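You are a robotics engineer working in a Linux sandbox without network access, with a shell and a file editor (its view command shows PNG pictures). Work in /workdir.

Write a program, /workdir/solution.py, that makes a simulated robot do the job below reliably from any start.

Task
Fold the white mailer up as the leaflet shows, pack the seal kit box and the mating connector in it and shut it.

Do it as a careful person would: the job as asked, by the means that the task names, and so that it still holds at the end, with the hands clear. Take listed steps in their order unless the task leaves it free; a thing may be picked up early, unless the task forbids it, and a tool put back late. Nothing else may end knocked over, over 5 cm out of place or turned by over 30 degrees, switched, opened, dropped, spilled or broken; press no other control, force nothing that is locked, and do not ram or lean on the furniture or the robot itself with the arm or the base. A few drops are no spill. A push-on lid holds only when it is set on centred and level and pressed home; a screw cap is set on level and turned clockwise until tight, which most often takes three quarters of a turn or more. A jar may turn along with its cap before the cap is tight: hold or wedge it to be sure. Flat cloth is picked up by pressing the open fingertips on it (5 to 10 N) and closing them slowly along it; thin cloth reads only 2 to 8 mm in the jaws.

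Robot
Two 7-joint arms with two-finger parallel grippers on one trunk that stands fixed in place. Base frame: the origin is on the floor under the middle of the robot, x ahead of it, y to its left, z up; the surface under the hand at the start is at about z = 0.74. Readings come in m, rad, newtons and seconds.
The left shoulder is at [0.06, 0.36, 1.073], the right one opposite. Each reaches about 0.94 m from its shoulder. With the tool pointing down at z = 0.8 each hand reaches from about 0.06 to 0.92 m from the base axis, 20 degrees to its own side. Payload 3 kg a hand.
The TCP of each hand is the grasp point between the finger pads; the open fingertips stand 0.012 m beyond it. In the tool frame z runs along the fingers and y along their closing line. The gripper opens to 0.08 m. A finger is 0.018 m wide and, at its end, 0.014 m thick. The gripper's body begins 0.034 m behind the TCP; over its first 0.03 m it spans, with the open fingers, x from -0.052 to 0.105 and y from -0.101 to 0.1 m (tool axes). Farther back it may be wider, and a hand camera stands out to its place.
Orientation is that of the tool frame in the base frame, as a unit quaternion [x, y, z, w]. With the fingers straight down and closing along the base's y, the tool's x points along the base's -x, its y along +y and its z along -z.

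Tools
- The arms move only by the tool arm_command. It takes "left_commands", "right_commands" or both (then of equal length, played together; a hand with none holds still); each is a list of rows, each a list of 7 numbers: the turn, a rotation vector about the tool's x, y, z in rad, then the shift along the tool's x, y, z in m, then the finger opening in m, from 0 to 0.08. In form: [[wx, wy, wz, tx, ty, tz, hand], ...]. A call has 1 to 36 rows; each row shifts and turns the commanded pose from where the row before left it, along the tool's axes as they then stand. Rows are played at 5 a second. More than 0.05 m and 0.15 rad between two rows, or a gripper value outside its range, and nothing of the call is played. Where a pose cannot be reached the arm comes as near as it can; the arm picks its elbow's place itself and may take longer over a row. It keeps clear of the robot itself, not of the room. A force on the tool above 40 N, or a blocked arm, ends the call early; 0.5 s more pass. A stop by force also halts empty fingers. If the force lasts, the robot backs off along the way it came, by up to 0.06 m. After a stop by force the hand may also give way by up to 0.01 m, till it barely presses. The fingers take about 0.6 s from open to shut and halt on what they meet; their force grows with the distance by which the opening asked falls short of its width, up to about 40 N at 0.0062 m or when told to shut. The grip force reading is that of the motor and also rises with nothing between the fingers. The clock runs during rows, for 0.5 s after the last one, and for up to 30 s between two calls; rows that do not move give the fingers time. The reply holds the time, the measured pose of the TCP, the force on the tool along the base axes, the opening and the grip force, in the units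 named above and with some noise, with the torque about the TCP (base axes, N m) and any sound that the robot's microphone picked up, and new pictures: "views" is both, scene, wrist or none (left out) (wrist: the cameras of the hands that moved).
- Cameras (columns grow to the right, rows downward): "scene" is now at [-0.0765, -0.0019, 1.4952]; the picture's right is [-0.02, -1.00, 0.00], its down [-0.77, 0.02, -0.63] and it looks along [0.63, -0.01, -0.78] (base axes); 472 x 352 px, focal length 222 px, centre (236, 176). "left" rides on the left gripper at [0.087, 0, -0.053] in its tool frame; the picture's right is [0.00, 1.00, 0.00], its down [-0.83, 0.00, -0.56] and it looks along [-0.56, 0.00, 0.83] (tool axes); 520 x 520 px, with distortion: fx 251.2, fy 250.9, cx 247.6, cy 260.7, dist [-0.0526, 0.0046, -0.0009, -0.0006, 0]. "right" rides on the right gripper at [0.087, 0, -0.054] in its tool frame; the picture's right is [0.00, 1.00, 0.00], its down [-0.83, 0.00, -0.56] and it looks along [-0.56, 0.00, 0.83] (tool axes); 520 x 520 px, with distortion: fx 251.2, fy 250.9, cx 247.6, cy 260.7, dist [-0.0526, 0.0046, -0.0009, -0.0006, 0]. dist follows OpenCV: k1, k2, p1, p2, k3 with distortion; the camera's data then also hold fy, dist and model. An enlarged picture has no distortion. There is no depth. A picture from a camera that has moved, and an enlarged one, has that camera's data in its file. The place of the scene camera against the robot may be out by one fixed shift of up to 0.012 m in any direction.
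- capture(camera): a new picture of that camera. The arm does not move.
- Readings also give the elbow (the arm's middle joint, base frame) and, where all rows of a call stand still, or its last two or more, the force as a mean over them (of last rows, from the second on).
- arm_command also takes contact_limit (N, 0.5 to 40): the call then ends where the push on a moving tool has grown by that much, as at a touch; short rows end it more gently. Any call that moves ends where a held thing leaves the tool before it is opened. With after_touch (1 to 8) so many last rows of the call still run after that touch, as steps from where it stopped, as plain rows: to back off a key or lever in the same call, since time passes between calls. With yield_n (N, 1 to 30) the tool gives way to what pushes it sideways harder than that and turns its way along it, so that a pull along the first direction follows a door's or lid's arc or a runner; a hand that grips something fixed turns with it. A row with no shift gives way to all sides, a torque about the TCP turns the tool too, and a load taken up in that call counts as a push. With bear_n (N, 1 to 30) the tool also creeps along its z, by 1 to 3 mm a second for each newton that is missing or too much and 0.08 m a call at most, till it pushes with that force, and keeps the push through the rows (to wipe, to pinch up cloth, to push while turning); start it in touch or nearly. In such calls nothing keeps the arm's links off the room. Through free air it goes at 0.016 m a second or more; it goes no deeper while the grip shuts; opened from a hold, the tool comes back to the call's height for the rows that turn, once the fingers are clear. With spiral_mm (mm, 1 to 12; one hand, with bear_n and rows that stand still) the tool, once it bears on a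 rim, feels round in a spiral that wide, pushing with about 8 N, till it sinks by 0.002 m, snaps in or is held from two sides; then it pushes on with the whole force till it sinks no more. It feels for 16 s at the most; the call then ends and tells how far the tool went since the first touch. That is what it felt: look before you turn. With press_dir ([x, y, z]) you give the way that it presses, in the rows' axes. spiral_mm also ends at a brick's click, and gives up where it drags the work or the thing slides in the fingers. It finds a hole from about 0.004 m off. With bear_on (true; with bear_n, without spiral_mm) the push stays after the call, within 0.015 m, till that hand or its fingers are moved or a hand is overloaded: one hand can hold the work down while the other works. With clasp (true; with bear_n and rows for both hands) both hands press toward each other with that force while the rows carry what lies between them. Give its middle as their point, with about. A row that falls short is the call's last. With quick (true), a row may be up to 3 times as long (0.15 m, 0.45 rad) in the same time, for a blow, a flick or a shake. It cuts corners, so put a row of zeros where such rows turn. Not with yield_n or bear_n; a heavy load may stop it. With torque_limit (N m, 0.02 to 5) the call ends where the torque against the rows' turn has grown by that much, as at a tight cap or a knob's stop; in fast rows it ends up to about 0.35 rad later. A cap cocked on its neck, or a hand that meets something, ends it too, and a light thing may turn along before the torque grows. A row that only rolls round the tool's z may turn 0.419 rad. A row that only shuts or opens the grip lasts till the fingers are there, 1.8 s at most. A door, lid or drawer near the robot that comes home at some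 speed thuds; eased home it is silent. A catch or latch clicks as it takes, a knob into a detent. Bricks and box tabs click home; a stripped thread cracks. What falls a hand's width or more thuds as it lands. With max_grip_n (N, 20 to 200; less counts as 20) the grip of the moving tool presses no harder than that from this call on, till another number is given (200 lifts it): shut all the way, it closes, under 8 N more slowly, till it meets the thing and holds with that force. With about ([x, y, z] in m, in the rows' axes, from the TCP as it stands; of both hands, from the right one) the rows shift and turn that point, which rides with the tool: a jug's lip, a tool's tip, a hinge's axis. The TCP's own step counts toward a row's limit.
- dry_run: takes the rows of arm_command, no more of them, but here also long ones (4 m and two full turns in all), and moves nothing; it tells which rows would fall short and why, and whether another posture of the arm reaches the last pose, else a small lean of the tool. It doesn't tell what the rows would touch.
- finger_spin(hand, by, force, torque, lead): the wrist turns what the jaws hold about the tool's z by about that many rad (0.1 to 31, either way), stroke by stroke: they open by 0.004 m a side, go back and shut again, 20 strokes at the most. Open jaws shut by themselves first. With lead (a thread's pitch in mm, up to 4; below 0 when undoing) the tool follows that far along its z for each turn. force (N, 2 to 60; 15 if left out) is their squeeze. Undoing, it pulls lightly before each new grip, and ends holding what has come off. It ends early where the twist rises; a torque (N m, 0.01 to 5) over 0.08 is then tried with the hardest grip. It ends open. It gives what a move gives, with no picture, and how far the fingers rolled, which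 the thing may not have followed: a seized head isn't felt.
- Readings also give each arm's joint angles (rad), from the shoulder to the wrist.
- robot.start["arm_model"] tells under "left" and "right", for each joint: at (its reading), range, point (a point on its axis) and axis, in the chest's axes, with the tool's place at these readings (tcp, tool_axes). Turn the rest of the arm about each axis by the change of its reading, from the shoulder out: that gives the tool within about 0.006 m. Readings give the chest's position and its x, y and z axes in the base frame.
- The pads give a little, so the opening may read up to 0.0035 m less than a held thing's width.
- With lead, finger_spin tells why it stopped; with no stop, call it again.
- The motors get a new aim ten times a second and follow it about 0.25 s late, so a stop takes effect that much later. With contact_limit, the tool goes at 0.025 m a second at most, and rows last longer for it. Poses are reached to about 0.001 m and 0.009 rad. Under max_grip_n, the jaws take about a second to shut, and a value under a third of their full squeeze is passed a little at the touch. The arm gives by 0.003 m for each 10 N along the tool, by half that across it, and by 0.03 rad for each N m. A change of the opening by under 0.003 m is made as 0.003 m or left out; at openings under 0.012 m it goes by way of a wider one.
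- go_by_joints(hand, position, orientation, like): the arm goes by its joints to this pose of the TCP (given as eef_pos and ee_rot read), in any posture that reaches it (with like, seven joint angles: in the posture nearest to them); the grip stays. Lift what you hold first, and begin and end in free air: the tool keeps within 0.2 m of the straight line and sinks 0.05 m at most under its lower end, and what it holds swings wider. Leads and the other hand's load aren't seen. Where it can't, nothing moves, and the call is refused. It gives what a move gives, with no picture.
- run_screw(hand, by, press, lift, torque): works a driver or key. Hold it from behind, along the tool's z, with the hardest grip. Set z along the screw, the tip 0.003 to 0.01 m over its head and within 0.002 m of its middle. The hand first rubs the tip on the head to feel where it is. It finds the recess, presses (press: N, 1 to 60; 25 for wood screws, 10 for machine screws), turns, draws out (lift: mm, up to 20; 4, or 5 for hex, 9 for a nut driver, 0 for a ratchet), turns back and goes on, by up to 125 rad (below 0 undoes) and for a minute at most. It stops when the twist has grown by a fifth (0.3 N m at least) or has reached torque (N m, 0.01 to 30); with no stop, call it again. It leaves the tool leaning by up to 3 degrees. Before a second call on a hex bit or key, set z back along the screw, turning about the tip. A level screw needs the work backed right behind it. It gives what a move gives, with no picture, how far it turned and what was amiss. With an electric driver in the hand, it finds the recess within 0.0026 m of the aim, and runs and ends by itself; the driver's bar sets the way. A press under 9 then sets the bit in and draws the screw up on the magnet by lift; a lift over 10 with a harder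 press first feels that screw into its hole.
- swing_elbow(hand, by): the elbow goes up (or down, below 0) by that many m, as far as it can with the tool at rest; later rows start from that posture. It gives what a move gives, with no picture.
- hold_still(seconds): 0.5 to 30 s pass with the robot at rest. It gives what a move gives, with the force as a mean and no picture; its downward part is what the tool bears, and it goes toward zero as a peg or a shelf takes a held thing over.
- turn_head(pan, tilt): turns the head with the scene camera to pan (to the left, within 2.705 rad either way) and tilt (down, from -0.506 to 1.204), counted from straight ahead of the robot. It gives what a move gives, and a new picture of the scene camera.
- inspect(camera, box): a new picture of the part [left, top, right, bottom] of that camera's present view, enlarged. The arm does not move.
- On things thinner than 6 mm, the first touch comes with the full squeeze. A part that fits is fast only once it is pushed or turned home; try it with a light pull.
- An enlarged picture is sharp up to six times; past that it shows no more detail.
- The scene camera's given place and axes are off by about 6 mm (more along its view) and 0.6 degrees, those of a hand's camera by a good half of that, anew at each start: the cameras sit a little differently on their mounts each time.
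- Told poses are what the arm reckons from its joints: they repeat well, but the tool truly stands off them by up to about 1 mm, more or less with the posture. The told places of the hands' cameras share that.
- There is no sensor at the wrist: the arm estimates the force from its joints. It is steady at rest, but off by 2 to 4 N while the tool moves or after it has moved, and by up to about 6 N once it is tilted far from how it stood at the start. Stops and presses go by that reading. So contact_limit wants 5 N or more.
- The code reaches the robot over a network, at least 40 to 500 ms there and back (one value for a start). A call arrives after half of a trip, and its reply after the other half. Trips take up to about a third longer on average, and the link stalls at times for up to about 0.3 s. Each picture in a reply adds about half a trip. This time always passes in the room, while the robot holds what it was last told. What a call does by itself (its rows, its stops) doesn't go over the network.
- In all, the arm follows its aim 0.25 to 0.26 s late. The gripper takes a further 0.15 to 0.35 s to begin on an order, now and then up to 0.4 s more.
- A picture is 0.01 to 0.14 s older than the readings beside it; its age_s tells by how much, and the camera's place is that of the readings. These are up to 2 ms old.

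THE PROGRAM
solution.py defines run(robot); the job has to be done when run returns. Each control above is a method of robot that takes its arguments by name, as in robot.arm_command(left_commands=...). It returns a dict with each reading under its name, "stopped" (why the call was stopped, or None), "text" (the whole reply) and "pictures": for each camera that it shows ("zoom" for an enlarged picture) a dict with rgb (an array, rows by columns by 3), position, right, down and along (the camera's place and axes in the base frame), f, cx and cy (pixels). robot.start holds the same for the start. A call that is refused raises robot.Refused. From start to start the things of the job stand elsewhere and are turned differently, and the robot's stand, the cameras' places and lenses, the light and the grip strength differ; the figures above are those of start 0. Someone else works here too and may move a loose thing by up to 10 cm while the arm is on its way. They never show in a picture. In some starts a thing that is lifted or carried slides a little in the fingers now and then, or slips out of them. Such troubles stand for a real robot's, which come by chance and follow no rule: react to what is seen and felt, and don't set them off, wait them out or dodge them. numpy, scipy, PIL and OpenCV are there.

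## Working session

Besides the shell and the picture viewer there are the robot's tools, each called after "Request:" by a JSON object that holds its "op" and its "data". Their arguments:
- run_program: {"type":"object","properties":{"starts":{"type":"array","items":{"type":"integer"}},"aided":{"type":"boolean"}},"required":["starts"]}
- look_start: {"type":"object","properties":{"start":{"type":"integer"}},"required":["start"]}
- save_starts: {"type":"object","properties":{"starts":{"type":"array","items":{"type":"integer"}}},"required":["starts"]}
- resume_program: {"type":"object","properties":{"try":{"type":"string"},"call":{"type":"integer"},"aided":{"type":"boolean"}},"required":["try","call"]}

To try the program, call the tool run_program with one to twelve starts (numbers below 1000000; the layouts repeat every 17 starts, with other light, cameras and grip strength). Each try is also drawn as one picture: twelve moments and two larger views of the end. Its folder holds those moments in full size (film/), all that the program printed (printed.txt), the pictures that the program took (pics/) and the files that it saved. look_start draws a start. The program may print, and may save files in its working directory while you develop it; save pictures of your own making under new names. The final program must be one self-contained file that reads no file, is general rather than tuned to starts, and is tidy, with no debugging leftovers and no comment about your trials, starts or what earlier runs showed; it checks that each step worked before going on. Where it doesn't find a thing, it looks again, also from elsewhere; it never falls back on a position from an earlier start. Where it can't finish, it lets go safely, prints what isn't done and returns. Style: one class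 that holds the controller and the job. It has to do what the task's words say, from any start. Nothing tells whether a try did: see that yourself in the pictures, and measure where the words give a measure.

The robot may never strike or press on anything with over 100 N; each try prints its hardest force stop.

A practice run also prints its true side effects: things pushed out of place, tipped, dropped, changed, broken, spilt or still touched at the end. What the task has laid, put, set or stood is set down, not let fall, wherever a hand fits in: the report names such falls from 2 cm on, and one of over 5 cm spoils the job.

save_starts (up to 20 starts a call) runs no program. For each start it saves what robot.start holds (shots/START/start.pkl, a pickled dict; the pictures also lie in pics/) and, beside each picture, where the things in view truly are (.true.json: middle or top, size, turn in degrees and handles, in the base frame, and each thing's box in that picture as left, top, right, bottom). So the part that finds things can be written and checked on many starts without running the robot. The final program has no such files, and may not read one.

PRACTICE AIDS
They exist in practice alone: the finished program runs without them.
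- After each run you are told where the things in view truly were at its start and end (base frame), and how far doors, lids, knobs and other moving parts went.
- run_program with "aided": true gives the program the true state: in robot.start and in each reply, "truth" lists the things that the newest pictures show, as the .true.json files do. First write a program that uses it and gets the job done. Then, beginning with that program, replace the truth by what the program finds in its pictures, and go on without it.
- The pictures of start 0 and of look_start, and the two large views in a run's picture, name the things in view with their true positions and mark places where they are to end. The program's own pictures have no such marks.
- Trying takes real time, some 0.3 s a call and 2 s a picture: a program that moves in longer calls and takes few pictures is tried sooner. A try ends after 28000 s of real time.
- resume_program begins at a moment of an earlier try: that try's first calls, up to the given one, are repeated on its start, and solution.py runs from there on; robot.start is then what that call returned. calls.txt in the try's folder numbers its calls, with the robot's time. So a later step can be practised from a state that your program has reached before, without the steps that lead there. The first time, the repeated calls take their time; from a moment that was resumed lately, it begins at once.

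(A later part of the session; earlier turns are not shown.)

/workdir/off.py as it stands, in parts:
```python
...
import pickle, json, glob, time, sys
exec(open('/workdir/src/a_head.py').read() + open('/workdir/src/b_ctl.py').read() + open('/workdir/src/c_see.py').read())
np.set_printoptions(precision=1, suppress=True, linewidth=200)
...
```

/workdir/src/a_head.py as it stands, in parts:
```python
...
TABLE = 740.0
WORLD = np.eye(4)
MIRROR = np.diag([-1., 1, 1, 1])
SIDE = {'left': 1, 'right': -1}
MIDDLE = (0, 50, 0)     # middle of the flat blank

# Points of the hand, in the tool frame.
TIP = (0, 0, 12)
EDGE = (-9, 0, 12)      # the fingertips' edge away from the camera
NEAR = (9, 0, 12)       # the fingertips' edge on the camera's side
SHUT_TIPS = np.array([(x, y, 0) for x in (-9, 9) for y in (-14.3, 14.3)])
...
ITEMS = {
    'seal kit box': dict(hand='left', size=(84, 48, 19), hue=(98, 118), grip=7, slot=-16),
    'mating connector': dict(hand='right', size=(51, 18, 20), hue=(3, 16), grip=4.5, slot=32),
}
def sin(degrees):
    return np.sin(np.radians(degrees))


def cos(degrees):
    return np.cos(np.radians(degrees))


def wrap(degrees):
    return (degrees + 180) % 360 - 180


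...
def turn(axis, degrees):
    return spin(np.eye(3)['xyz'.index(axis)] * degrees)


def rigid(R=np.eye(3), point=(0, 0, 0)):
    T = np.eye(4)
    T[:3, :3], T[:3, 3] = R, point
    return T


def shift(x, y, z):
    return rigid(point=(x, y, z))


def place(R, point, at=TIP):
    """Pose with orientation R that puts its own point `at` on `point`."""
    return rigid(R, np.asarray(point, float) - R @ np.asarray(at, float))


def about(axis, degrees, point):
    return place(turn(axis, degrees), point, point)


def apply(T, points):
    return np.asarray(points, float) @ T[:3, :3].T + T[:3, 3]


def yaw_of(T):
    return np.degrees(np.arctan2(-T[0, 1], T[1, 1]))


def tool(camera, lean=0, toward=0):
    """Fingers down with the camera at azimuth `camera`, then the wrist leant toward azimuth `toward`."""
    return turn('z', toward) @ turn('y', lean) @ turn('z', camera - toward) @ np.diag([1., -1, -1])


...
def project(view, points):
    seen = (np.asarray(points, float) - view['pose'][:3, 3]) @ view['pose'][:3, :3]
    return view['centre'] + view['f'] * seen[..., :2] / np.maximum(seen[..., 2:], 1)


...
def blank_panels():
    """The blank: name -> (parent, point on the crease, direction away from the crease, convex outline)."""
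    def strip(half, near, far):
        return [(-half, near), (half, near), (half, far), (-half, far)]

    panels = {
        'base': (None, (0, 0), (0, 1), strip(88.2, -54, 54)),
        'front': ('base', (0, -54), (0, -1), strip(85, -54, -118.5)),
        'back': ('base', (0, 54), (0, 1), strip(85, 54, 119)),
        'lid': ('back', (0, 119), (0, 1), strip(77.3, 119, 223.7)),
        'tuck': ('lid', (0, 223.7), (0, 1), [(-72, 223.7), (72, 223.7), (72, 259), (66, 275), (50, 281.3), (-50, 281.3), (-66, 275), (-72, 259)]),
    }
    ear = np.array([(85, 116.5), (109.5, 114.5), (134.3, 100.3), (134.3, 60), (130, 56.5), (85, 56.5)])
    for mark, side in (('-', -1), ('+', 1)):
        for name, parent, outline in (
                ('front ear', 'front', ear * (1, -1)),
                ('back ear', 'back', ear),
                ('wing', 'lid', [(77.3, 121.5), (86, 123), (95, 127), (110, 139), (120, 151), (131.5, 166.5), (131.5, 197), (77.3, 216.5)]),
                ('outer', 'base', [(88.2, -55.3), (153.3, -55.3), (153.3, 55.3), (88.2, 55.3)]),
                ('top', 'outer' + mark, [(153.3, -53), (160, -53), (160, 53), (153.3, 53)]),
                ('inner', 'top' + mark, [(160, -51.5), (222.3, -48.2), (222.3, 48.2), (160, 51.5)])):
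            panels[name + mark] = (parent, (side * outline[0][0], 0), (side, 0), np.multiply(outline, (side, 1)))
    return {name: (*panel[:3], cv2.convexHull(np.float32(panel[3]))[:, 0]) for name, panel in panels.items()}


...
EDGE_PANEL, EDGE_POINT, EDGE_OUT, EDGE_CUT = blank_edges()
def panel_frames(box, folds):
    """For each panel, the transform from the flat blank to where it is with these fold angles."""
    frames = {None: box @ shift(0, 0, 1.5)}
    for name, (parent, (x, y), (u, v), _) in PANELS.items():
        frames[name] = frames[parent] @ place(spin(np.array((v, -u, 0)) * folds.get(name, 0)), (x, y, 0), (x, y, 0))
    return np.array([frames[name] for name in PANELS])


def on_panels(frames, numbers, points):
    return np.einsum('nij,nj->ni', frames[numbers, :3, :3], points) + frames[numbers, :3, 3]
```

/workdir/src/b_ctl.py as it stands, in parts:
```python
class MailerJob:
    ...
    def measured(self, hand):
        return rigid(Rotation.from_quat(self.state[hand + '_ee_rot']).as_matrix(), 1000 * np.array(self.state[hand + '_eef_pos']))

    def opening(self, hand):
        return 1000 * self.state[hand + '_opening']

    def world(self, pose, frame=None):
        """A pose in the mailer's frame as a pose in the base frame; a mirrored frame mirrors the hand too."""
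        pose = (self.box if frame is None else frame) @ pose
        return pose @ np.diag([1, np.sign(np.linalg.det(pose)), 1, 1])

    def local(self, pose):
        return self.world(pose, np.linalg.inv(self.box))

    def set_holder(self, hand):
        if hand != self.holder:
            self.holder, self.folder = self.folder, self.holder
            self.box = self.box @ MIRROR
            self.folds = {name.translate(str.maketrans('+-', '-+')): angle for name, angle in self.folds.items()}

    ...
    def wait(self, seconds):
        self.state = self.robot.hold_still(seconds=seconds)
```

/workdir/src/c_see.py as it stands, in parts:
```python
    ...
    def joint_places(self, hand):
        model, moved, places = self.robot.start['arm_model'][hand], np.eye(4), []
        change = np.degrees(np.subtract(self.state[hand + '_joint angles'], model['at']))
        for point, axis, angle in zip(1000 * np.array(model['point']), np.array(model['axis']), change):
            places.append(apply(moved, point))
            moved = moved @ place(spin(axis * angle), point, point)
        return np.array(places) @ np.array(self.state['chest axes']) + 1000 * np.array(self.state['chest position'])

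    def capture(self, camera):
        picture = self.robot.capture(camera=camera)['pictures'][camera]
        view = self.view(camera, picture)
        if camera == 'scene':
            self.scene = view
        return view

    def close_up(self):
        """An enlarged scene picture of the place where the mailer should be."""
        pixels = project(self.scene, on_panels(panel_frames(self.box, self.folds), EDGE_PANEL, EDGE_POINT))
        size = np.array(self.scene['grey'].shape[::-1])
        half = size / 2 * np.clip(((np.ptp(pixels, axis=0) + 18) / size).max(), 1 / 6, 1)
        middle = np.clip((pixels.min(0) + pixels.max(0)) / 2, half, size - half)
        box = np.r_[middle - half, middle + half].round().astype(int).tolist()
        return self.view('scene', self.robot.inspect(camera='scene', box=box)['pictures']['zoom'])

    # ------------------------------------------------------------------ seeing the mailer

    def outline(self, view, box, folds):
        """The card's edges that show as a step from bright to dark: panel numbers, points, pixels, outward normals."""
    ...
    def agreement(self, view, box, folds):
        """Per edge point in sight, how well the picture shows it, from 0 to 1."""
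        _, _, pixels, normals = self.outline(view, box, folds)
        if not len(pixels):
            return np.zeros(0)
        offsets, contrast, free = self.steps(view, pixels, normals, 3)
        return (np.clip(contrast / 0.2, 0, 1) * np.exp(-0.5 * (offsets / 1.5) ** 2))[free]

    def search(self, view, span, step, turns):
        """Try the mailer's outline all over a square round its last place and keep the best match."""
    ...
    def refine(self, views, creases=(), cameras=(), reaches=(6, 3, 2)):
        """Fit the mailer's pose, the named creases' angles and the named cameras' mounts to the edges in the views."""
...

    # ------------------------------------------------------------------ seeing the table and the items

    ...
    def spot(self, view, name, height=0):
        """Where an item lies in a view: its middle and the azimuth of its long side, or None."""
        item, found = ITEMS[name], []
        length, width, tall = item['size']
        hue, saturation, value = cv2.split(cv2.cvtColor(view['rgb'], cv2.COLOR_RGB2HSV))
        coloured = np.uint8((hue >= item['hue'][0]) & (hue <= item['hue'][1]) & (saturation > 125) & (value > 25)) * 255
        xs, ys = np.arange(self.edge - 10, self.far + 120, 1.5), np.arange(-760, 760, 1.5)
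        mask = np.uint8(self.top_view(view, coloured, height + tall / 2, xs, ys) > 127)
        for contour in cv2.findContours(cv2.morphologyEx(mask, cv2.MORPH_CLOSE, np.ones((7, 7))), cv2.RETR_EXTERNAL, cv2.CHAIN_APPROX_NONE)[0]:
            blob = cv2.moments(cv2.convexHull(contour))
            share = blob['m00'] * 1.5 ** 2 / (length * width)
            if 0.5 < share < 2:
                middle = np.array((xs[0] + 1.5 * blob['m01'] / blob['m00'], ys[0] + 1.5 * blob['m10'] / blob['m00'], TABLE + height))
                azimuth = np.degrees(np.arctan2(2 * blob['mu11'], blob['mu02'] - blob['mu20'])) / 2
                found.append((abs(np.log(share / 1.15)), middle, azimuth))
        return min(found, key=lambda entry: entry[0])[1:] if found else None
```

View /workdir/pics/b.png

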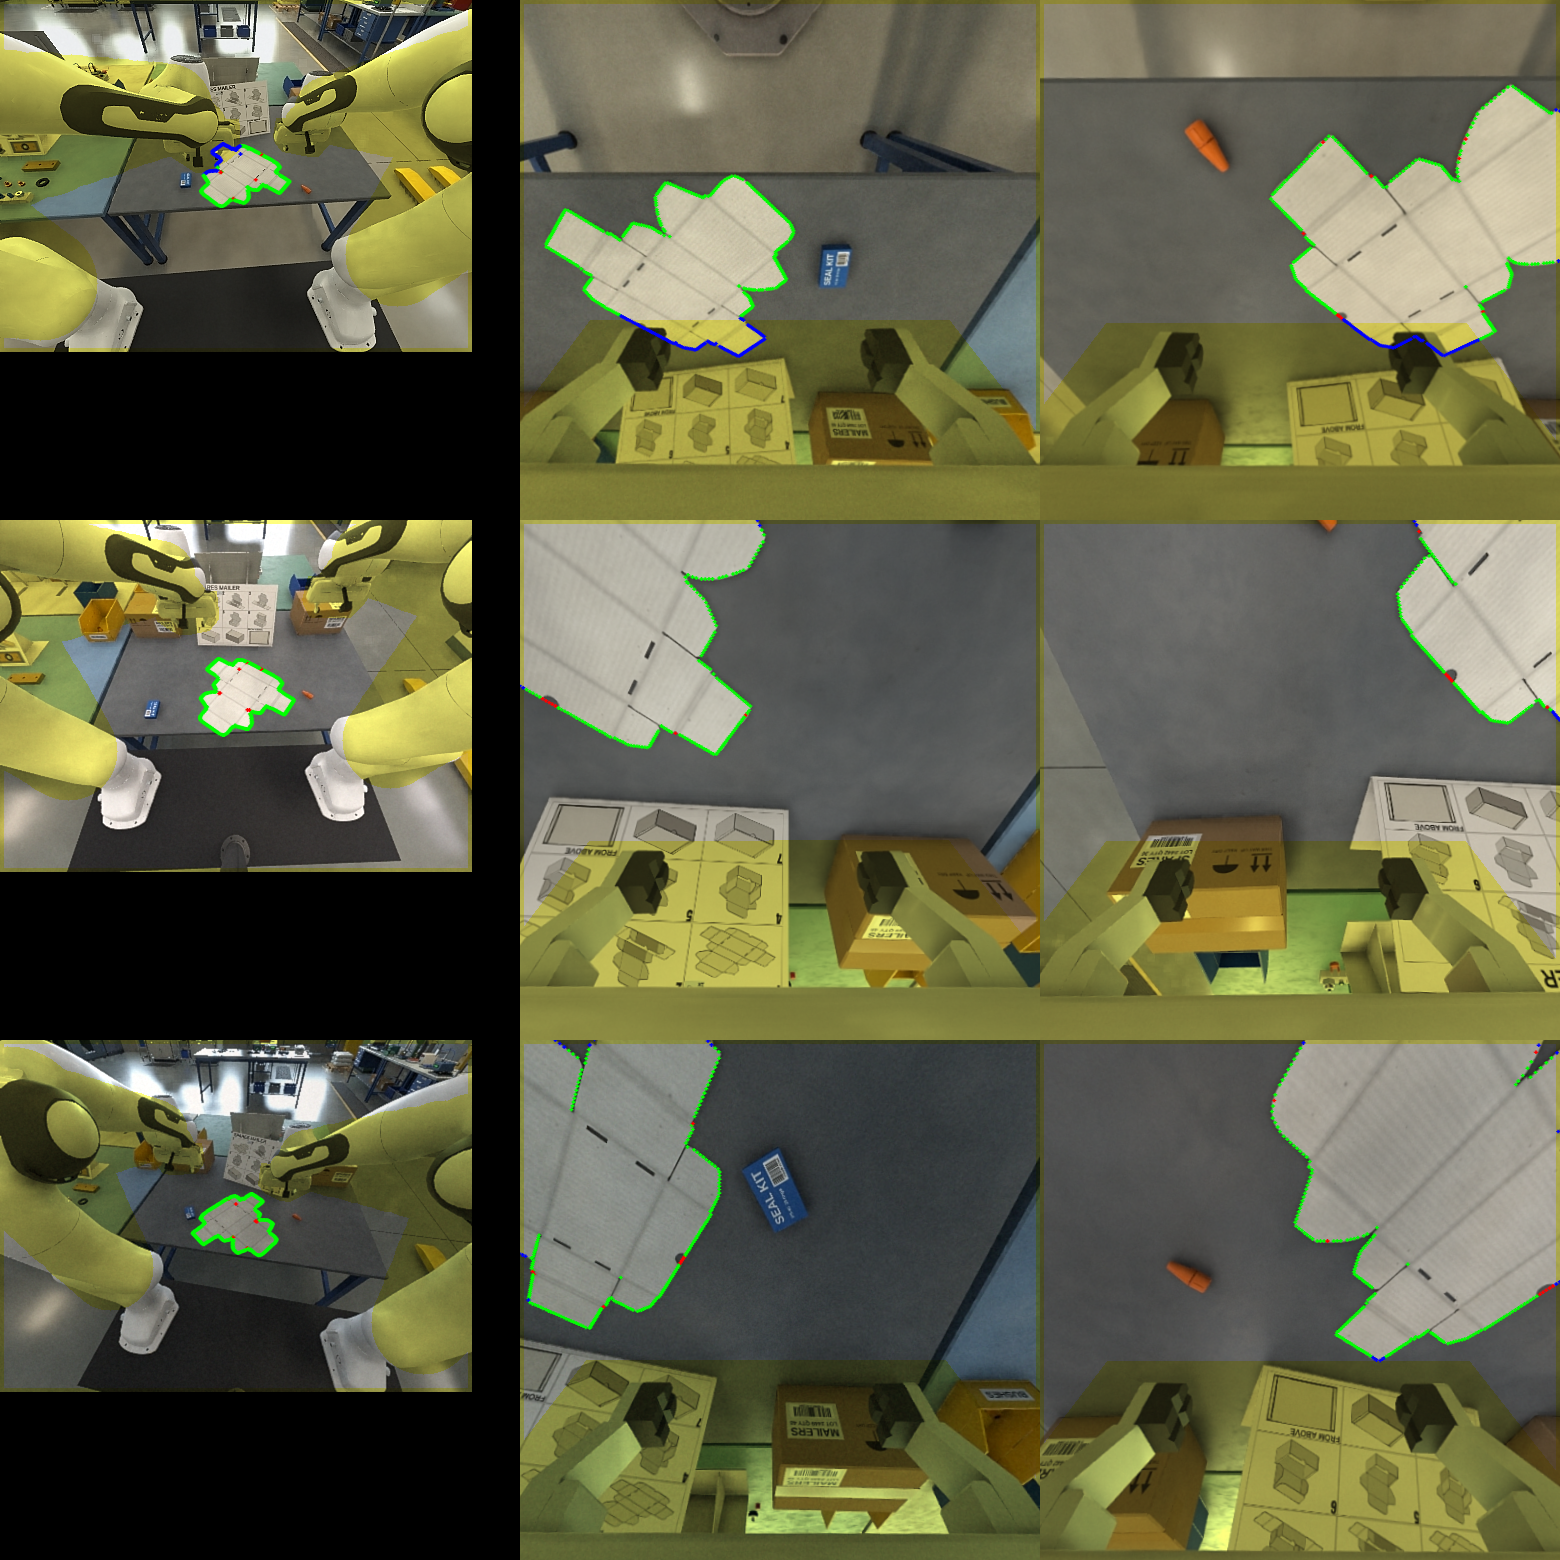

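```bash
cd /workdir && python3 - <<'E'
s=open('src/c_see.py').read()
old=s[s.index("    def close_up(self):"):s.index("    # ------------------------------------------------------------------ seeing the mailer")]
new='''    def close_up(self, points=None):
        """An enlarged scene picture of these points, or else of the place where the mailer should be."""
        if points is None:
            points = on_panels(panel_frames(self.box, self.folds), EDGE_PANEL, EDGE_POINT)
        pixels, size = project(self.scene, points), np.array(self.scene['grey'].shape[::-1])
        half = size / 2 * np.clip(((np.ptp(pixels, axis=0) + 18) / size).max(), 1 / 6, 1)
        middle = np.clip((pixels.min(0) + pixels.max(0)) / 2, half, size - half)
        box = np.r_[middle - half, middle + half].round().astype(int).tolist()
        return self.view('scene', self.robot.inspect(camera='scene', box=box)['pictures']['zoom'])

    def hand_views(self, poses, **options):
        """Bring hands to these poses in the base frame and take their cameras' pictures."""
        self.move({hand: [pose, None, None] for hand, pose in poses.items()}, 200, frame=WORLD, may_stop=True, **options)
        return [self.capture(hand) for hand in poses]

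'''
s=s.replace(old,new)
s=s.replace("    # ------------------------------------------------------------------ seeing the table",'''    def scan(self, view, crease, span=36):
        """Set a crease to the angle near the expected one that the picture shows best."""
        angles = self.folds.get(crease, 0) + np.arange(-span, span + 1, 2)
        scores = [(self.agreement(view, self.box, {**self.folds, crease: angle}) - 0.35).sum() for angle in angles]
        self.folds[crease] = angles[np.argmax(scores)]

    def look(self, *creases):
        """Measure the mailer's pose and the angles of these creases. Returns how far the mailer was from where it was expected."""
        expected, folds = self.box, dict(self.folds)
        for span, turns in ((150, 45), (330, 180), (0, 0)):
            view = self.close_up()
            self.search(view, 15, 3, (-4, -2, 0, 2, 4))
            self.refine([view])
            for crease in creases:
                self.scan(view, crease)
            self.refine([view], creases, reaches=(3, 2))
            seen = self.agreement(view, self.box, self.folds)
            if len(seen) > 30 and seen.mean() > 0.6:
                corners = [(x, y, 0) for x in (-88, 88) for y in (-54, 54)]
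                return np.linalg.norm(apply(self.box, corners) - apply(expected, corners), axis=1).max()
            self.box, self.folds = expected, dict(folds)
            if span:
                self.search(self.capture('scene'), span, 10, range(-turns, turns + 1, 5))
        raise RuntimeError('the mailer is not seen as it should be')

    # ------------------------------------------------------------------ seeing the table''')
s=s.replace("(saturation > 125)","(saturation > 110)")
s+='''    def find(self, name):
        """Look for an item with the head camera, then with the hands' cameras."""
        side = SIDE[ITEMS[name]['hand']]
        for half in (side, -side):
            found = self.spot(self.close_up([(x, y * half, TABLE) for x in (self.edge, self.far + 60) for y in (-50, 620)]), name)
            if found:
                return found
        for hand, side in SIDE.items():
            for y in (480, 230):
                found = self.spot(*self.hand_views({hand: place(tool(180), (self.edge + 190, y * side, TABLE + 290))}), name)
                if found:
                    break
            self.rest(hand)
            if found:
                return found
        raise RuntimeError(f'the {name} is not found')

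'''
open('src/c_see.py','w').write(s)
E
cat > src/d_job.py <<'E'
    # ------------------------------------------------------------------ getting ready

    def rest(self, *hands):
        """Take hands out to the side, where they hide nothing, and give the arms their usual posture."""
        poses = {hand: place(tool(180, 30, 90 * SIDE[hand]), (480, 330 * SIDE[hand], TABLE + 200)) for hand in hands}
        self.move({hand: [pose] for hand, pose in poses.items()}, 200, frame=WORLD, may_stop=True)
        for hand, pose in poses.items():
            usual = REST_JOINTS * np.resize((SIDE[hand], 1), 7)
            if np.abs(self.state[hand + '_joint angles'] - usual).max() > 0.45:
                self.state = self.robot.go_by_joints(hand=hand, position=(pose[:3, 3] / 1000).tolist(), like=usual.tolist(),
                                                     orientation=Rotation.from_matrix(pose[:3, :3]).as_quat().tolist())
                self.aim[hand], self.roll[hand] = pose, 180

    def survey(self):
        """Find the blank and the free part of the table, and calibrate all cameras on the blank's outline."""
        self.rest(*SIDE)
        for pan in (0, 0.35, -0.35):
            self.state = self.robot.turn_head(pan=pan, tilt=0.9)
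            self.box = shift(550, 0, TABLE)
            self.search(self.capture('scene'), 340, 12, range(0, 360, 5))
            self.refine([self.scene], reaches=(3, 2))
            if self.agreement(self.scene, self.box, {}).mean() > 0.7:
                break
        else:
            raise RuntimeError('the flat mailer is not found')
        for _ in range(3):
            self.look()
            views = [self.close_up()]
            x, y, _ = np.minimum(apply(self.box, MIDDLE) * (1, 0.6, 0), (600, 200, 0))
            for camera, ahead, aside in ((60, 20, 160), (180, -60, 135)):
                views += self.hand_views({hand: place(tool(camera * side), (x + ahead, y + aside * side, TABLE + 250))
                                          for hand, side in SIDE.items()})
            self.rest(*SIDE)
            self.refine(views, cameras=list(self.mount), reaches=(20, 10, 5, 3, 2))
            if all(self.agreement(view, self.box, {}).mean() > 0.8 for view in views):
                self.measure_table(self.capture('scene'))
                return
            self.mount = {camera: np.eye(4) for camera in self.mount}
        raise RuntimeError('the cameras do not agree on where the mailer is')

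    def station(self, yaw, x, behind, y=0):
        """The mailer's frame at this yaw, near x, well on the table and with that much room behind its origin."""
        frame = rigid(turn('z', yaw), (min(max(x, self.edge + 95), self.far - behind), y, TABLE))
        return frame if self.holder == 'left' else frame @ MIRROR

    def clear_space(self):
        """Set aside items that lie where the blank or the hands will sweep."""
        middle = apply(self.box, MIDDLE)[1]
        for name, item in ITEMS.items():
            hand, side = item['hand'], SIDE[item['hand']]
            clear = max(middle * side + 255, 290) + item['size'][0] / 2
            for _ in range(5):
                found = self.find(name)
                if found[0][1] * side > clear:
                    break
                spot = place(tool(180), (self.edge + 150, (clear + 45) * side, TABLE + item['grip'] + 0.5))
                if self.pick(name, *found):
                    self.put(hand, [shift(0, 0, 25) @ spot], spot, WORLD)
                self.rest(hand)
            else:
                raise RuntimeError(f'the {name} could not be set aside')

    def lay_out(self):
        """Drag the flat blank with both hands until its lid points to one side."""
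        self.look()
        self.set_holder('left' if abs(yaw_of(self.box)) > 90 else 'right')
        side = SIDE[self.holder]
        goal = self.station(90 + 90 * side, 470, 255, 80 * side)
        for _ in range(10):
            here = apply(self.box, MIDDLE)
            slide, angle = apply(goal, MIDDLE) - here, wrap(yaw_of(goal) - yaw_of(self.box))
            if abs(angle) < 5 and abs(slide[0]) < 12 and abs(slide[1]) < 25:
                return
            angle = np.clip(1.1 * angle, -70, 70) if here[0] < self.far - 240 else 0

            def press(hand, part, height):
                azimuth = 90 * SIDE[hand] + angle * (part - 0.5)
                point = here + 1.1 * part * slide + (105 * cos(azimuth), 105 * sin(azimuth), height)
                return place(tool(90 * SIDE[hand], 16, 90 * SIDE[hand]), point, NEAR)

            self.move({hand: [(press(hand, 0, 60), 0), press(hand, 0, 8)] for hand in SIDE}, 200, frame=WORLD, may_stop=True)
            self.move({hand: [press(hand, 0, -0.5), None] + [press(hand, part, -0.5) for part in np.linspace(0, 1, 7)[1:]]
                       for hand in SIDE}, 20, frame=WORLD, may_stop=True)
            self.lift(*SIDE)
            self.rest(*SIDE)
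            self.box = shift(*slide) @ about('z', angle / 1.1, here) @ self.box
            self.look()
        raise RuntimeError('the blank could not be turned into place')

    def lift(self, *hands, by=50):
        self.move({hand: [shift(0, 0, by) @ self.aim[hand]] for hand in hands}, frame=WORLD, may_stop=True)

    def carry(self, held, goal):
        """Slide the mailer to the frame `goal` with the holder, which grips it at the pose `held`."""
        start, angle = self.box, wrap(yaw_of(goal) - yaw_of(self.box))
        frames = [rigid(turn('z', angle * part) @ start[:3, :3], start[:3, 3] + (goal - start)[:3, 3] * part) for part in np.linspace(0, 1, 7)]
        self.move({self.holder: [self.world(held, frame) for frame in frames[1:]]}, 80, 30, frame=WORLD)
        self.box = goal

    # ------------------------------------------------------------------ front and back wall

    def fold_front_wall(self):
        """Tip the base up by its edge, grip the front wall, crease it, and turn the mailer's lid away from the robot."""
        lifter, presser = self.holder, self.folder

        def press(height, y=108):
            return place(tool(-90, 47, 90), (-30, y, height), EDGE)

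        def hook(angle, radius, lean):
            return place(tool(0, lean, -90), (-30, 54 - radius * cos(angle), 0.5 + radius * sin(angle)), (0, 40, 12))

        def grip(base, wall):
            return about('x', -base, (0, 54, 1.5)) @ about('x', -wall, (0, -54, 1.5)) @ place(tool(0, 90, -90), (-30, -105, 1.5))

        def upright(wall):
            return shift(0, 0, 1) @ grip(0, wall)

        self.move({lifter: [(shift(0, 0, 60) @ hook(0, 182, 3), 80)], presser: [(press(60), 80)]}, 200)
        self.move({lifter: [shift(0, 0, 8) @ hook(0, 180, 3)], presser: [press(8)]})
        self.move({lifter: [hook(0, 180, 3), None, hook(0, 168, 3), None], presser: [press(-2.5)]}, 22)
        up = [hook(angle, 168 - angle / 15, 3 - angle / 2) for angle in range(3, 37, 3)]
        down = [hook(angle, radius, 3 - angle / 2) for angle, radius in ((30, 167), (24, 168), (18, 170), (14, 174), (12, 186))]
        self.move({lifter: up + down + [hook(4.5, 186, 44), hook(4.2, 160, 44)]}, 50, 35)
        self.move({lifter: [hook(10, 157, 48), hook(19, 153, 54)]}, 40, 35)
        self.box = self.box @ shift(0, 4, 0)
        self.move({lifter: [grip(32, 4), 0, None, None, None]}, 30, 35)
        self.check_grip(lifter, 3, 'the front wall')
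        self.move({presser: [press(15), press(200, 260)]}, 150)
        self.rest(presser)
        self.move({lifter: [grip(24, 20), grip(12, 40), upright(58)] + [upright(angle) for angle in range(70, 131, 10)]}, 60, 35)
        self.move({lifter: [upright(136), None]}, 20, 10)
        self.wait(30)
        self.move({lifter: [upright(angle) for angle in range(130, 79, -10)]}, 60, 35)
        self.carry(upright(80), self.station(-90, 450, 300, 20 * SIDE[lifter]))
        self.move({lifter: [40, None, None, shift(0, -10, 70) @ upright(80)]})
        self.rest(lifter)
        self.folds.update(front=80, back=12)
        self.look('front', 'back')

    def check_grip(self, hand, width, what):
        if abs(self.opening(hand) - width) > max(1.5, width / 4):
            raise RuntimeError(f'{what} is not in the grip')

    def fold_back_wall(self):
        """Hold a side panel down and push the lid, and the back wall with it, up and far over."""
        def press(height, x=-174):
            return place(tool(180, 24, 180), (x, 0, height), NEAR)

        def push(angle, x=None):
            depth, lean = np.interp(angle, (8, 30), (60, 36)), np.interp(angle, (8, 30, 90, 140), (44, 65, 65, 50))
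            below = np.interp(angle, (0, 45, 90, 140), (15, 16, 10.5, 10))
            return place(tool(-90, lean, 0), apply(about('x', angle, (0, 54, 1.5)), (x or depth, 246, 1.5 - below)), (0, -40, 12))

        self.move({self.holder: [(press(90), 80), press(20)], self.folder: [(shift(0, 0, 100) @ push(8, 100), 80)]}, 160)
        self.move({self.holder: [press(-3), None]}, 25)
        self.move({self.folder: [push(7.5, 100), push(7.5)] + [push(angle) for angle in (15, 30, 45, 60, *range(70, 131, 10))]}, 80, 35)
        self.move({self.folder: [push(angle) for angle in (135, 140, 146)]}, 30)
        self.wait(30)
        self.move({self.folder: [push(angle) for angle in np.linspace(145, 70, 8)]}, 80, 35)
        self.move({self.folder: [push(70, 160)], self.holder: [press(100, -190)]})
        self.rest(*SIDE)
        self.folds.update(back=80)
        self.look('front', 'back', 'lid')

    # ------------------------------------------------------------------ ears and side walls

    @staticmethod
    def front_grip(wall=88):
        return about('x', -wall, (0, -54, 1.5)) @ place(turn('z', -25) @ tool(180, 90, -90), (-55, -102, 1.5))

    def take_front_wall(self):
        grip = self.front_grip(self.folds['front'])
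        self.move({self.holder: [(shift(-130, -20, 100) @ grip, 45), shift(0, 0, 60) @ grip]}, 200)
        self.move({self.holder: [grip, 0, None, None, None, self.front_grip(), None]}, 60)
        self.check_grip(self.holder, 3, 'the front wall')
        self.folds['front'] = 88

    def leave_front_wall(self):
        grip = self.front_grip()
        self.move({self.holder: [36, None, None, grip @ shift(0, 0, -40), shift(-130, -40, 110) @ grip]}, 120)
        self.rest(self.holder)

    @staticmethod
    def touch(R, panel, point):
        """Pose with orientation R whose shut fingertips touch the outside of a panel at one of its points."""
        outside = -panel[:3, 2]
        return place(R, apply(panel, (*point, 0)) - outside * (SHUT_TIPS @ R.T @ outside).min())

    def fold_ears(self):
        """Crease the two ears on the folder's side so far in that they stay upright over the base's edge."""
        hand, wall = self.folder, self.folds['back']

        def push(R, end, wall, angle, height):
            return self.touch(R, about('x', end * wall, (0, end * 54, 1.5)) @ about('y', -angle, (85, 0, 1.5)), (125, end * (54 + height)))

        def behind(angle):
            azimuth = np.interp(angle, (0, 45), (15, 0))
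            return push(tool(azimuth + 180, np.interp(angle, (45, 90), (62, 50)), azimuth), 1, max(wall, 87), angle, 36)

        def back(angle):
            return push(tool(-90, 25, -70), 1, wall - 8 * (wall < 84), angle, 24)

        def front(angle):
            return push(tool(-90, 20, 0), -1, 87, angle, 30)

        start = shift(0, 16, 0) @ behind(0)
        self.move({hand: [(shift(60, 0, 70) @ start, 0), shift(30, 0, 10) @ start, start]}, 150)
        self.move({hand: [behind(angle) for angle in (0, 15, 30, 45, 60, 75, 90, 98, 106)]}, 50, 35)
        self.move({hand: [behind(90), behind(70), behind(50), shift(50, 0, 20) @ behind(50), shift(70, -50, 70) @ back(30),
                          shift(20, -20, 50) @ back(30), back(30)]}, 80)
        self.move({hand: [back(angle) for angle in np.linspace(45, 150, 10)]}, 50)
        self.wait(15)
        self.move({hand: [back(angle) for angle in (135, 115, 95, 75)]
                   + [shift(10, -10, 70) @ back(75), shift(0, -12, 70) @ front(0), shift(0, -12, 0) @ front(0)]}, 80)
        self.move({hand: [front(angle) for angle in np.linspace(0, 152, 14)]}, 50)
        self.wait(15)
        self.move({hand: [front(angle) for angle in (135, 115, 95, 75)] + [shift(40, 0, 70) @ front(75)]}, 80)
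        self.folds.update({'front ear+': 88, 'back ear+': 88})

    def straighten_back_wall(self):
        """Push the lid forward by its wing, since the back wall sags while its ear is creased."""
        def push(*point):
            return place(tool(180, 62, 0), point)

        self.move({self.folder: [push(175, 40, 150), push(175, 125, 125), push(116, 125, 120)]}, 120)
        self.move({self.folder: [push(116, 58, 125), None, push(116, 100, 122), push(175, 100, 122)]}, 40)

    def fold_side_wall(self):
        """Raise the outer wall, roll the inner wall over the ears and seat its tabs."""
        hand = self.folder

        def push(outer, over=0, gap=0, lean=45, radius=112, roll=90):
            panel = about('y', -outer, (88.2, 0, 1.5)) @ about('y', -over, (155, 0, 1.5))
            corner = (9 * (roll < 90), (gap / 2 + 14.3) * (roll > 0), 12)
            return place(tool(180 + roll, lean, 0), apply(panel, (88.2 + radius, -8, 0)), corner), gap

        def straddle(inner, outer):
            (dx, dz), (x, z) = np.subtract(inner, outer), np.add(inner, outer) / 2
            return place(tool(-90, np.degrees(np.arctan2(dz, -dx)), 0), (x, -8, z)), float(np.hypot(dx, dz))

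        under = push(8, lean=47, radius=120, roll=0)[0]
        tipped = about('y', -5, (-100, 0, 0)) @ self.front_grip()
        self.move({self.holder: [tipped], hand: [(shift(35, 0, 60) @ under, 0), shift(35, 0, 5) @ under]}, 120)
        self.move({hand: [shift(25, 0, 0) @ under, under]}, 40)
        self.move({self.holder: [self.front_grip()], hand: [push(20, radius=116, roll=0)]}, 40)
        self.move({hand: [push(30, roll=0), push(40, roll=0), push(50, roll=30), push(60, roll=60), push(72), push(82), push(90), push(90, 10)]}, 60, 35)
        self.move({hand: [push(90, 25, 20, 40), push(90, 40, 40, 35), push(90, 55, 56, 30)]}, 40, 35)
        self.clicks = 0
        roll = (((45, 82), (93, 54)), ((42, 68), (90.5, 40)), ((43, 50), (90.2, 32)), ((51.5, 34), (90, 29)), ((63, 30), (90, 30)))
        self.move({hand: [straddle(*fingers) for fingers in roll]}, 30, 35, may_stop=True)
        for _ in range(20):
            if self.opening(hand) > 11.5:
                self.move({hand: [straddle((63, 30), (90, 30)), straddle((72, 32), (90, 32)), straddle((80, 34), (90, 34)), 0, None, None, None]},
                          15, may_stop=True)
            for gap in (11, 0, 11):
                self.move({hand: [gap] + [None] * 6}, may_stop=True, bear_n=22)
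            if self.clicks >= 2:
                break
            for gap in (36, 0):
                self.move({hand: [gap] + [None] * 5}, may_stop=True, bear_n=22)
        self.move({hand: [30, None, None, None]}, may_stop=True)
        self.move({hand: [shift(0, 0, 70) @ self.local(self.aim[hand]), shift(150, -20, 110) @ self.local(self.aim[hand])]})
        self.rest(hand)
        if self.clicks < 2:
            raise RuntimeError('the tabs of a side wall did not click home')
        self.folds.update({name + '+': 90 for name in ('front ear', 'back ear', 'outer', 'top', 'inner')}, front=89.5, back=89)

    def fold_sides(self):
        for hand in SIDE:
            self.set_holder(hand)
            self.take_front_wall()
            self.carry(self.front_grip(), self.station(-90, 520, 230, 20))
            self.fold_ears()
            if hand == 'left':
                self.straighten_back_wall()
            self.move({self.folder: [place(tool(180, 50, 0), (260, 20, 130))]}, 150)
            self.look('back', 'front ear+', 'back ear+')
            self.fold_side_wall()
            self.leave_front_wall()
            self.look('lid')

    # ------------------------------------------------------------------ packing

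    def pick(self, name, middle, azimuth, off_centre=0):
        """Grip an item across its width and lift it. Returns whether it is in the hand."""
        item = ITEMS[name]
        hand, width = item['hand'], item['size'][1]
        usual = 180 - 30 * SIDE[hand]

        def grip(height):
            return place(tool(usual + wrap(2 * (azimuth - usual)) / 2), middle + (0, 0, height), (-off_centre, 0, 12))

        self.move({hand: [(grip(200), min(80, width + 36))]}, 200, frame=WORLD, may_stop=True)
        for _ in range(4):
            hover, found = grip(85), None
            for view in self.hand_views({hand: hover}):
                found = self.spot(view, name)
            if not found:
                return False
            middle, azimuth = found
            if np.abs(grip(85) - hover)[:3, 3].max() < 12 and (grip(85)[:3, 0] @ hover[:3, 0]) > 0.95:
                break
        else:
            return False
        self.move({hand: [grip(32)]}, frame=WORLD, may_stop=True)
        stop = self.move({hand: [grip(item['grip'])]}, 25, frame=WORLD, may_stop=True, contact_limit=12)
        stop = stop or self.move({hand: [0] + [None] * 6}, may_stop=True, max_grip_n=20)
        if not stop and abs(self.opening(hand) - width) < 5:
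            stop = self.move({hand: [grip(item['grip'] + 25)]}, 50, frame=WORLD, may_stop=True)
            if not stop and abs(self.opening(hand) - width) < 5:
                return True
        self.move({hand: [min(80, width + 36), None, None, None, grip(120)]}, frame=WORLD, may_stop=True, max_grip_n=200)
        return False

    def put(self, hand, path, spot, frame):
        """Carry the held item along a path, lower it to a spot and let go; if it is lost on the way, only withdraw."""
        width = self.opening(hand)
        if not self.move({hand: path}, 100, 30, frame=frame, may_stop=True):
            self.move({hand: [spot]}, 25, frame=frame, may_stop=True, contact_limit=8)
        self.move({hand: [width + 8, None, None, None]}, may_stop=True, max_grip_n=200)
        self.lift(hand, by=95)

    def pack(self, name):
        item = ITEMS[name]
        hand, side = item['hand'], SIDE[item['hand']]
        self.set_holder('left')

        def over(x, y, z):
            return place(tool(-90), (x, y, z))

        for _ in range(5):
            if self.pick(name, *self.find(name), off_centre=9 * (name == 'seal kit box')):
                self.move({hand: [over(-290 * side, -25, 35)]}, 100, 30, may_stop=True)
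                self.look()
                x = item['slot']
                self.put(hand, [over(-200 * side, -25, 45), over(-150 * side, -25, 90), over(x, -25, 90), over(x, -4, 80), over(x, -4, 32)],
                         over(x, -4, 22), None)
                found = self.spot(self.capture(hand), name, 3)
                self.move({hand: [shift(-120 * side, -25, 30) @ self.local(self.aim[hand])]}, 150)
                self.rest(hand)
                if found and (np.abs(apply(np.linalg.inv(self.box), found[0])[:2]) < (79, 52)).all():
                    return
            self.rest(hand)
        raise RuntimeError(f'the {name} could not be packed')

    # ------------------------------------------------------------------ the lid

    def fold_tuck(self):
        """Draw the flap forward and down until it rests some way short of square, so that it will press on the front wall."""
        way = ((88, 214, 0), (60, 213, 0), (27, 210, 0), (15, 202, 30), (8, 192, 50), (2, 178, 62), (-3, 163, 66), (2, 148, 62))
        path = [(place(tool(0, 28, 0), (25, y + gap / 2, z), NEAR), gap) for y, z, gap in way]
        first, middle = path[0][0], path[4][0]
        self.move({self.folder: [(shift(60, 0, 60) @ first, 0), shift(0, 0, 30) @ first, first]}, 150)
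        self.move({self.folder: path[1:]}, 40)
        self.wait(15)
        self.move({self.folder: path[-2:3:-1] + [shift(0, 0, 35) @ middle, shift(110, 0, 35) @ middle]}, 60)
        self.folds['tuck'] = 68

    def fold_wing(self):
        """Crease the wing on the folder's side so far in that it stays a little past square."""
        def push(angle):
            lid = np.interp(angle, (0, 15, 60, 110, 165), (0, 8, 5, -2, -7))
            wing = about('x', 88.5, (0, 54, 1.5)) @ about('x', lid, (0, 119, 1.5)) @ about('y', -angle, (77, 0, 1.5))
            azimuth = np.interp(angle, (0, 60, 165), (12, 0, -31))
            return self.touch(tool(azimuth + 180, 78, azimuth), wing, (120, 177))

        start = shift(0, 16, 0) @ push(0)
        self.move({self.folder: [(shift(70, 0, 30) @ start, 0), shift(35, 0, 0) @ start, start]}, 150)
        self.move({self.folder: [push(angle) for angle in (*range(0, 151, 15), 163)]}, 50, 35)
        self.wait(20)
        self.move({self.folder: [push(angle) for angle in (150, 130, 110, 90, 75)] + [shift(60, 0, 10) @ push(75)]}, 70, 35)
        self.rest(self.folder)
        self.folds['wing+'] = 98

    def fold_flaps(self):
        """Fold the tuck flap and both wings, and turn the mailer so that its front faces the left hand."""
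        self.set_holder('right')
        self.look()
        self.take_front_wall()
        self.fold_tuck()
        self.fold_wing()
        self.leave_front_wall()
        self.look('lid', 'tuck', 'wing+')
        self.set_holder('left')
        grip = place(tool(-90, 12, -90), (-85, -33, 48))
        way = [shift(-50, -20, 110) @ grip, shift(-22, -2, 25) @ grip, shift(-22, 0, 0) @ grip]
        self.move({self.holder: [(way[0], 80)]}, 200)
        self.move({self.holder: way[1:] + [grip, 0, None, None, None, None]}, 60)
        self.check_grip(self.holder, 9.5, 'the side wall')
        self.fold_wing()
        self.carry(grip, self.station(-175, 510, 150))
        self.move({self.holder: [80, None, None, None, None] + way[::-1]}, 80)
        self.rest(self.holder)
        self.look('lid', 'tuck', 'wing+', 'wing-')

    def shut(self):
        """One hand lowers the lid by its flap and bends the flap in behind the front wall; the other backs the box and presses the lid home."""
        pusher, presser = self.holder, self.folder

        def press(lid, deeper=0):
            heel, slope = np.array((0, 54.7, 55)), 89 - lid
            above = (heel[1] - 53) * sin(slope) + (heel[2] - 66.5) * cos(slope) - 1.5 + deeper
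            return place(tool(0, slope + np.degrees(np.arcsin(-above / 80)), 90), heel, (0, -40, 12))

        def push(lid, tuck, radius=40):
            flap = about('x', 90.5, (0, 54, 1.5)) @ about('x', lid, (0, 119, 1.5)) @ about('x', tuck, (0, 223.7, 1.5))
            return place(tool(90, np.clip(lid + tuck - 75, 40, 84), -90), apply(flap, (0, 223.7 + radius, 0)), EDGE)

        start = push(0, 68)
        self.move({pusher: [(shift(0, -130, 50) @ start, 40), shift(0, -60, 50) @ start, shift(0, 0, 15) @ start],
                   presser: [(shift(0, 130, 80) @ press(26), 80)]}, 150)
        self.move({pusher: [push(*stage) for stage in ((0, 68), (1, 88), (8, 88), (18, 84), (29, 80))]}, 25)
        self.folds.update(lid=25, tuck=90)
        self.look('lid')
        self.move({presser: [shift(0, 50, 10) @ press(26), press(26)]}, 60)
        stages = ((34, 84, 40), (40, 93, 41), (45, 103, 42), (49, 111, 43), (53, 116, 44), (57, 115, 44), (61, 112, 42), (65, 108, 36))
        self.move({pusher: [push(*stage) for stage in stages], presser: [press(stage[0]) for stage in stages]}, 20, 20)
        self.move({pusher: [shift(0, -25, 2) @ push(*stages[-1]), shift(0, -80, 60) @ push(*stages[-1])]}, 80)
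        self.move({presser: [press(70), press(76), press(82), press(89), press(89, 3), press(89, 6)]}, 30, 15, may_stop=True)
        self.wait(20)
        self.move({presser: [shift(0, *away) @ press(89) for away in ((2, 0), (6, 60), (120, 100))]}, 40)
        self.rest(*SIDE)
        self.wait(5)
        self.folds.update(lid=90, tuck=89)
        self.look('lid')
        if self.folds['lid'] < 85:
            raise RuntimeError('the lid does not stay shut')

    # ------------------------------------------------------------------ the job

    def work(self):
        self.survey()
        self.clear_space()
        self.lay_out()
        self.fold_front_wall()
        self.fold_back_wall()
        self.fold_sides()
        for name in ITEMS:
            self.pack(name)
        self.fold_flaps()
        self.shut()

E
python3 - <<'E'
s=open('/workdir/src/a_head.py').read()
s=s.replace("MIDDLE = (0, 50, 0)     # middle of the flat blank\n","MIDDLE = (0, 50, 0)     # middle of the flat blank\nREST_JOINTS = np.array([-0.12, -0.14, 0.22, 2.59, -0.67, 0.86, 0.59])     # left arm out at the side\n")
open('/workdir/src/a_head.py','w').write(s)
E
cat > src/y_dev.py <<'E'

import pickle, sys
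np.set_printoptions(precision=1, suppress=True, linewidth=200)
NAMES = {'front wall': 'front', 'back wall': 'back', 'lid': 'lid', 'tuck flap': 'tuck', 'lid wing': 'wing', 'front ear': 'front ear', 'back ear': 'back ear',
         'outer wall': 'outer', 'wall top': 'top', 'inner wall': 'inner'}
SHORT = {'front': 'fw', 'back': 'bw', 'lid': 'lid', 'tuck': 'tf', 'wing': 'w', 'front ear': 'fe', 'back ear': 'be', 'outer': 'o', 'top': 't', 'inner': 'i'}

class Spy:
    def __init__(self, robot):
        self.r, self.start, self.Refused, self.T, self.seen, self.n = robot, robot.start, robot.Refused, {}, [], 0
        self.note(robot.start)
    def note(self, r):
        ts = r.get('truth') or []
        self.seen = [t['name'].replace('white mailer ', '') for t in ts]
        self.T.update(zip(self.seen, ts))
        return r
    def __getattr__(self, name):
        def call(**k):
            self.n += 1
            return self.note(getattr(self.r, name)(**k))
        return call

class Dev(MailerJob):
    TRUE = True
    PIV = {'back wall': (0, 54), 'front wall': (0, -54), 'left outer wall': (-88.2, 0), 'right outer wall': (88.2, 0)}
    def __init__(self, robot):
        super().__init__(Spy(robot)); self.looks = 0
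    def true_box(self):
        T = self.robot.T; m = T['white mailer']
        A, Q = [(0, 0)], [m['centre'][:2]]
        for k in self.robot.seen:
            if k in self.PIV: A.append(self.PIV[k]); Q.append(T[k]['pivot'][:2])
        A = np.array(A, float); Q = np.array(Q) * 1000; a = A - A.mean(0); q = Q - Q.mean(0)
        th = np.degrees(np.arctan2((a[:, 0] * q[:, 1] - a[:, 1] * q[:, 0]).sum(), (a * q).sum())) if len(A) > 2 else m['yaw']
        R = turn('z', th)
        return rigid(R, [*(Q.mean(0) - R[:2, :2] @ A.mean(0)), TABLE]) @ (WORLD if self.holder == 'left' else MIRROR)
    def true_folds(self):
        out = {}
        for k in self.robot.seen:
            t = self.robot.T[k]
            if 'now' in t:
                w = k.split(' ', 1)
                out[NAMES[w[1]] + '-+'[w[0] != self.holder] if w[0] in SIDE else NAMES[k]] = t['now']
        return out
    def brief(self, folds):
        keep = lambda k, v: abs(v) > 2.5 and not (87 < v < 92 and k[:-1] in ('front ear', 'back ear', 'outer', 'top', 'inner'))
        return ' '.join(f"{SHORT[k.rstrip('+-')]}{k[-1] if k[-1] in '+-' else ''}={v:.0f}" for k, v in sorted(folds.items()) if keep(k, v))
    def off(self):
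        if 'white mailer' not in self.robot.seen: return ''
        D = np.linalg.inv(self.box) @ self.true_box(); m = self.robot.T['white mailer']
        return f"off({D[0, 3]:.1f},{D[1, 3]:.1f},{yaw_of(D):.1f})" + (f" tilt={m['tilt']}" if m['tilt'] else '')
    def move(self, paths, *a, **k):
        f = sys._getframe(1); stop = 'raised'
        try:
            stop = super().move(paths, *a, **k)
            return stop
        finally:
            r = self.state
            known = ('time_s', 'left_', 'right_', 'chest', 'head', 'left joints', 'right joints', 'stops so far')
            extra = [l[:160] for l in r['text'].split('\n') if not l.startswith(known) or 'out of reach' in l]
            out = f"  #{self.robot.n} [{r['time_s']:.0f}] {f.f_code.co_name}:{f.f_lineno}"
            for h in paths:
                P = self.measured(h); M = self.box[:3, :3]
                out += f" {h[0]}: e={np.round(M.T @ (P[:3, 3] - self.aim[h][:3, 3])).astype(int)} F={np.round(M.T @ r[h + '_ft_force']).astype(int)} g={self.opening(h):.1f} z={apply(P, TIP)[2] - TABLE:.1f} q6={r[h + '_joint angles'][5]:.1f}"
            print(out, '|', self.brief(self.true_folds()), self.off(), *(['!!', *extra] if extra or stop else []))
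    def rest(self, *hands):
        n = self.robot.n
        super().rest(*hands)
        if self.robot.n > n + 1: print('  rest: extra calls', self.robot.n - n - 1, [np.array(self.state[h + '_joint angles']) for h in hands])
    def close_up(self, points=None):
        view = super().close_up(points)
        if points is None:
            self.looks += 1
            truth = (self.true_box(), self.true_folds()) if 'white mailer' in self.robot.seen else None
            keep = {k: v for k, v in view.items() if k != 'grey'}
            with open(f'look{self.looks:02d}.pkl', 'wb') as f:
                pickle.dump(dict(view=keep, box=self.box, folds=dict(self.folds), far=self.far, truth=truth, creases=getattr(self, 'asked', ()), by=getattr(self, 'by', '')), f)
        return view
    def look(self, *creases, **k):
        self.asked, self.by = creases, sys._getframe(1).f_code.co_name
        box, folds, moved = self.box, dict(self.folds), None
        try:
            moved = super().look(*creases, **k)
        except RuntimeError:
            print('  LOOK FAILED')
            if not self.TRUE: raise
        true = self.true_folds()
        print(f"#{self.robot.n} look{self.looks} {self.by} moved={moved and round(moved, 1)} at={self.box[:2, 3]} {yaw_of(self.box):.0f} {self.off()}",
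              *[f"{c}={self.folds.get(c, 0):.0f}/{true.get(c, np.nan):.0f}" for c in creases], '|', self.brief(true))
        if self.TRUE and 'white mailer' in self.robot.seen:
            if moved is None or np.linalg.norm((self.true_box() - self.box)[:3, 3]) > 3: self.box = self.true_box()
            self.folds = {**folds, **true}
        return moved or 0
    def measure_table(self, view):
        super().measure_table(view)
        print('table', round(self.edge), round(self.far), self.off(), {k: np.r_[np.degrees(Rotation.from_matrix(m[:3, :3]).as_rotvec()), m[:3, 3]] for k, m in self.mount.items()})
    def spot(self, view, name, height=0):
        r = super().spot(view, name, height); t = self.robot.T.get(name)
        print(f"#{self.robot.n} spot {name} {view['camera']}", r and r[0][:2], r and t and np.r_[r[0][:2] - 1000 * np.array(t['centre'][:2]), wrap(2 * (r[1] - t['yaw'] - 90 * (name[0] == 'm'))) / 2],
              t and (t['centre'][2], t['tilt'], apply(np.linalg.inv(self.box), 1000 * np.array(t['centre']))[:2]))
        return r

def run(robot):
    job = Dev(robot)
    try:
        steps(job)
        print('FINISHED')
    except (RuntimeError, robot.Refused) as e:
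        print('TROUBLE', e, np.array(job.state['left_joint angles']), np.array(job.state['right_joint angles']))
    print(' ' * 2500)

E
cat > src/z_go.py <<'E'
def steps(j):
    j.work()
E
cat > b.sh <<'E'
#!/bin/bash
cd /workdir && cat src/a_head.py src/b_ctl.py src/c_see.py src/d_job.py src/y_dev.py src/z_go.py > solution.py && python3 -m py_compile solution.py
E
./b.sh; wc solution.py
```

```text
 1067  6921 58879 solution.py
```

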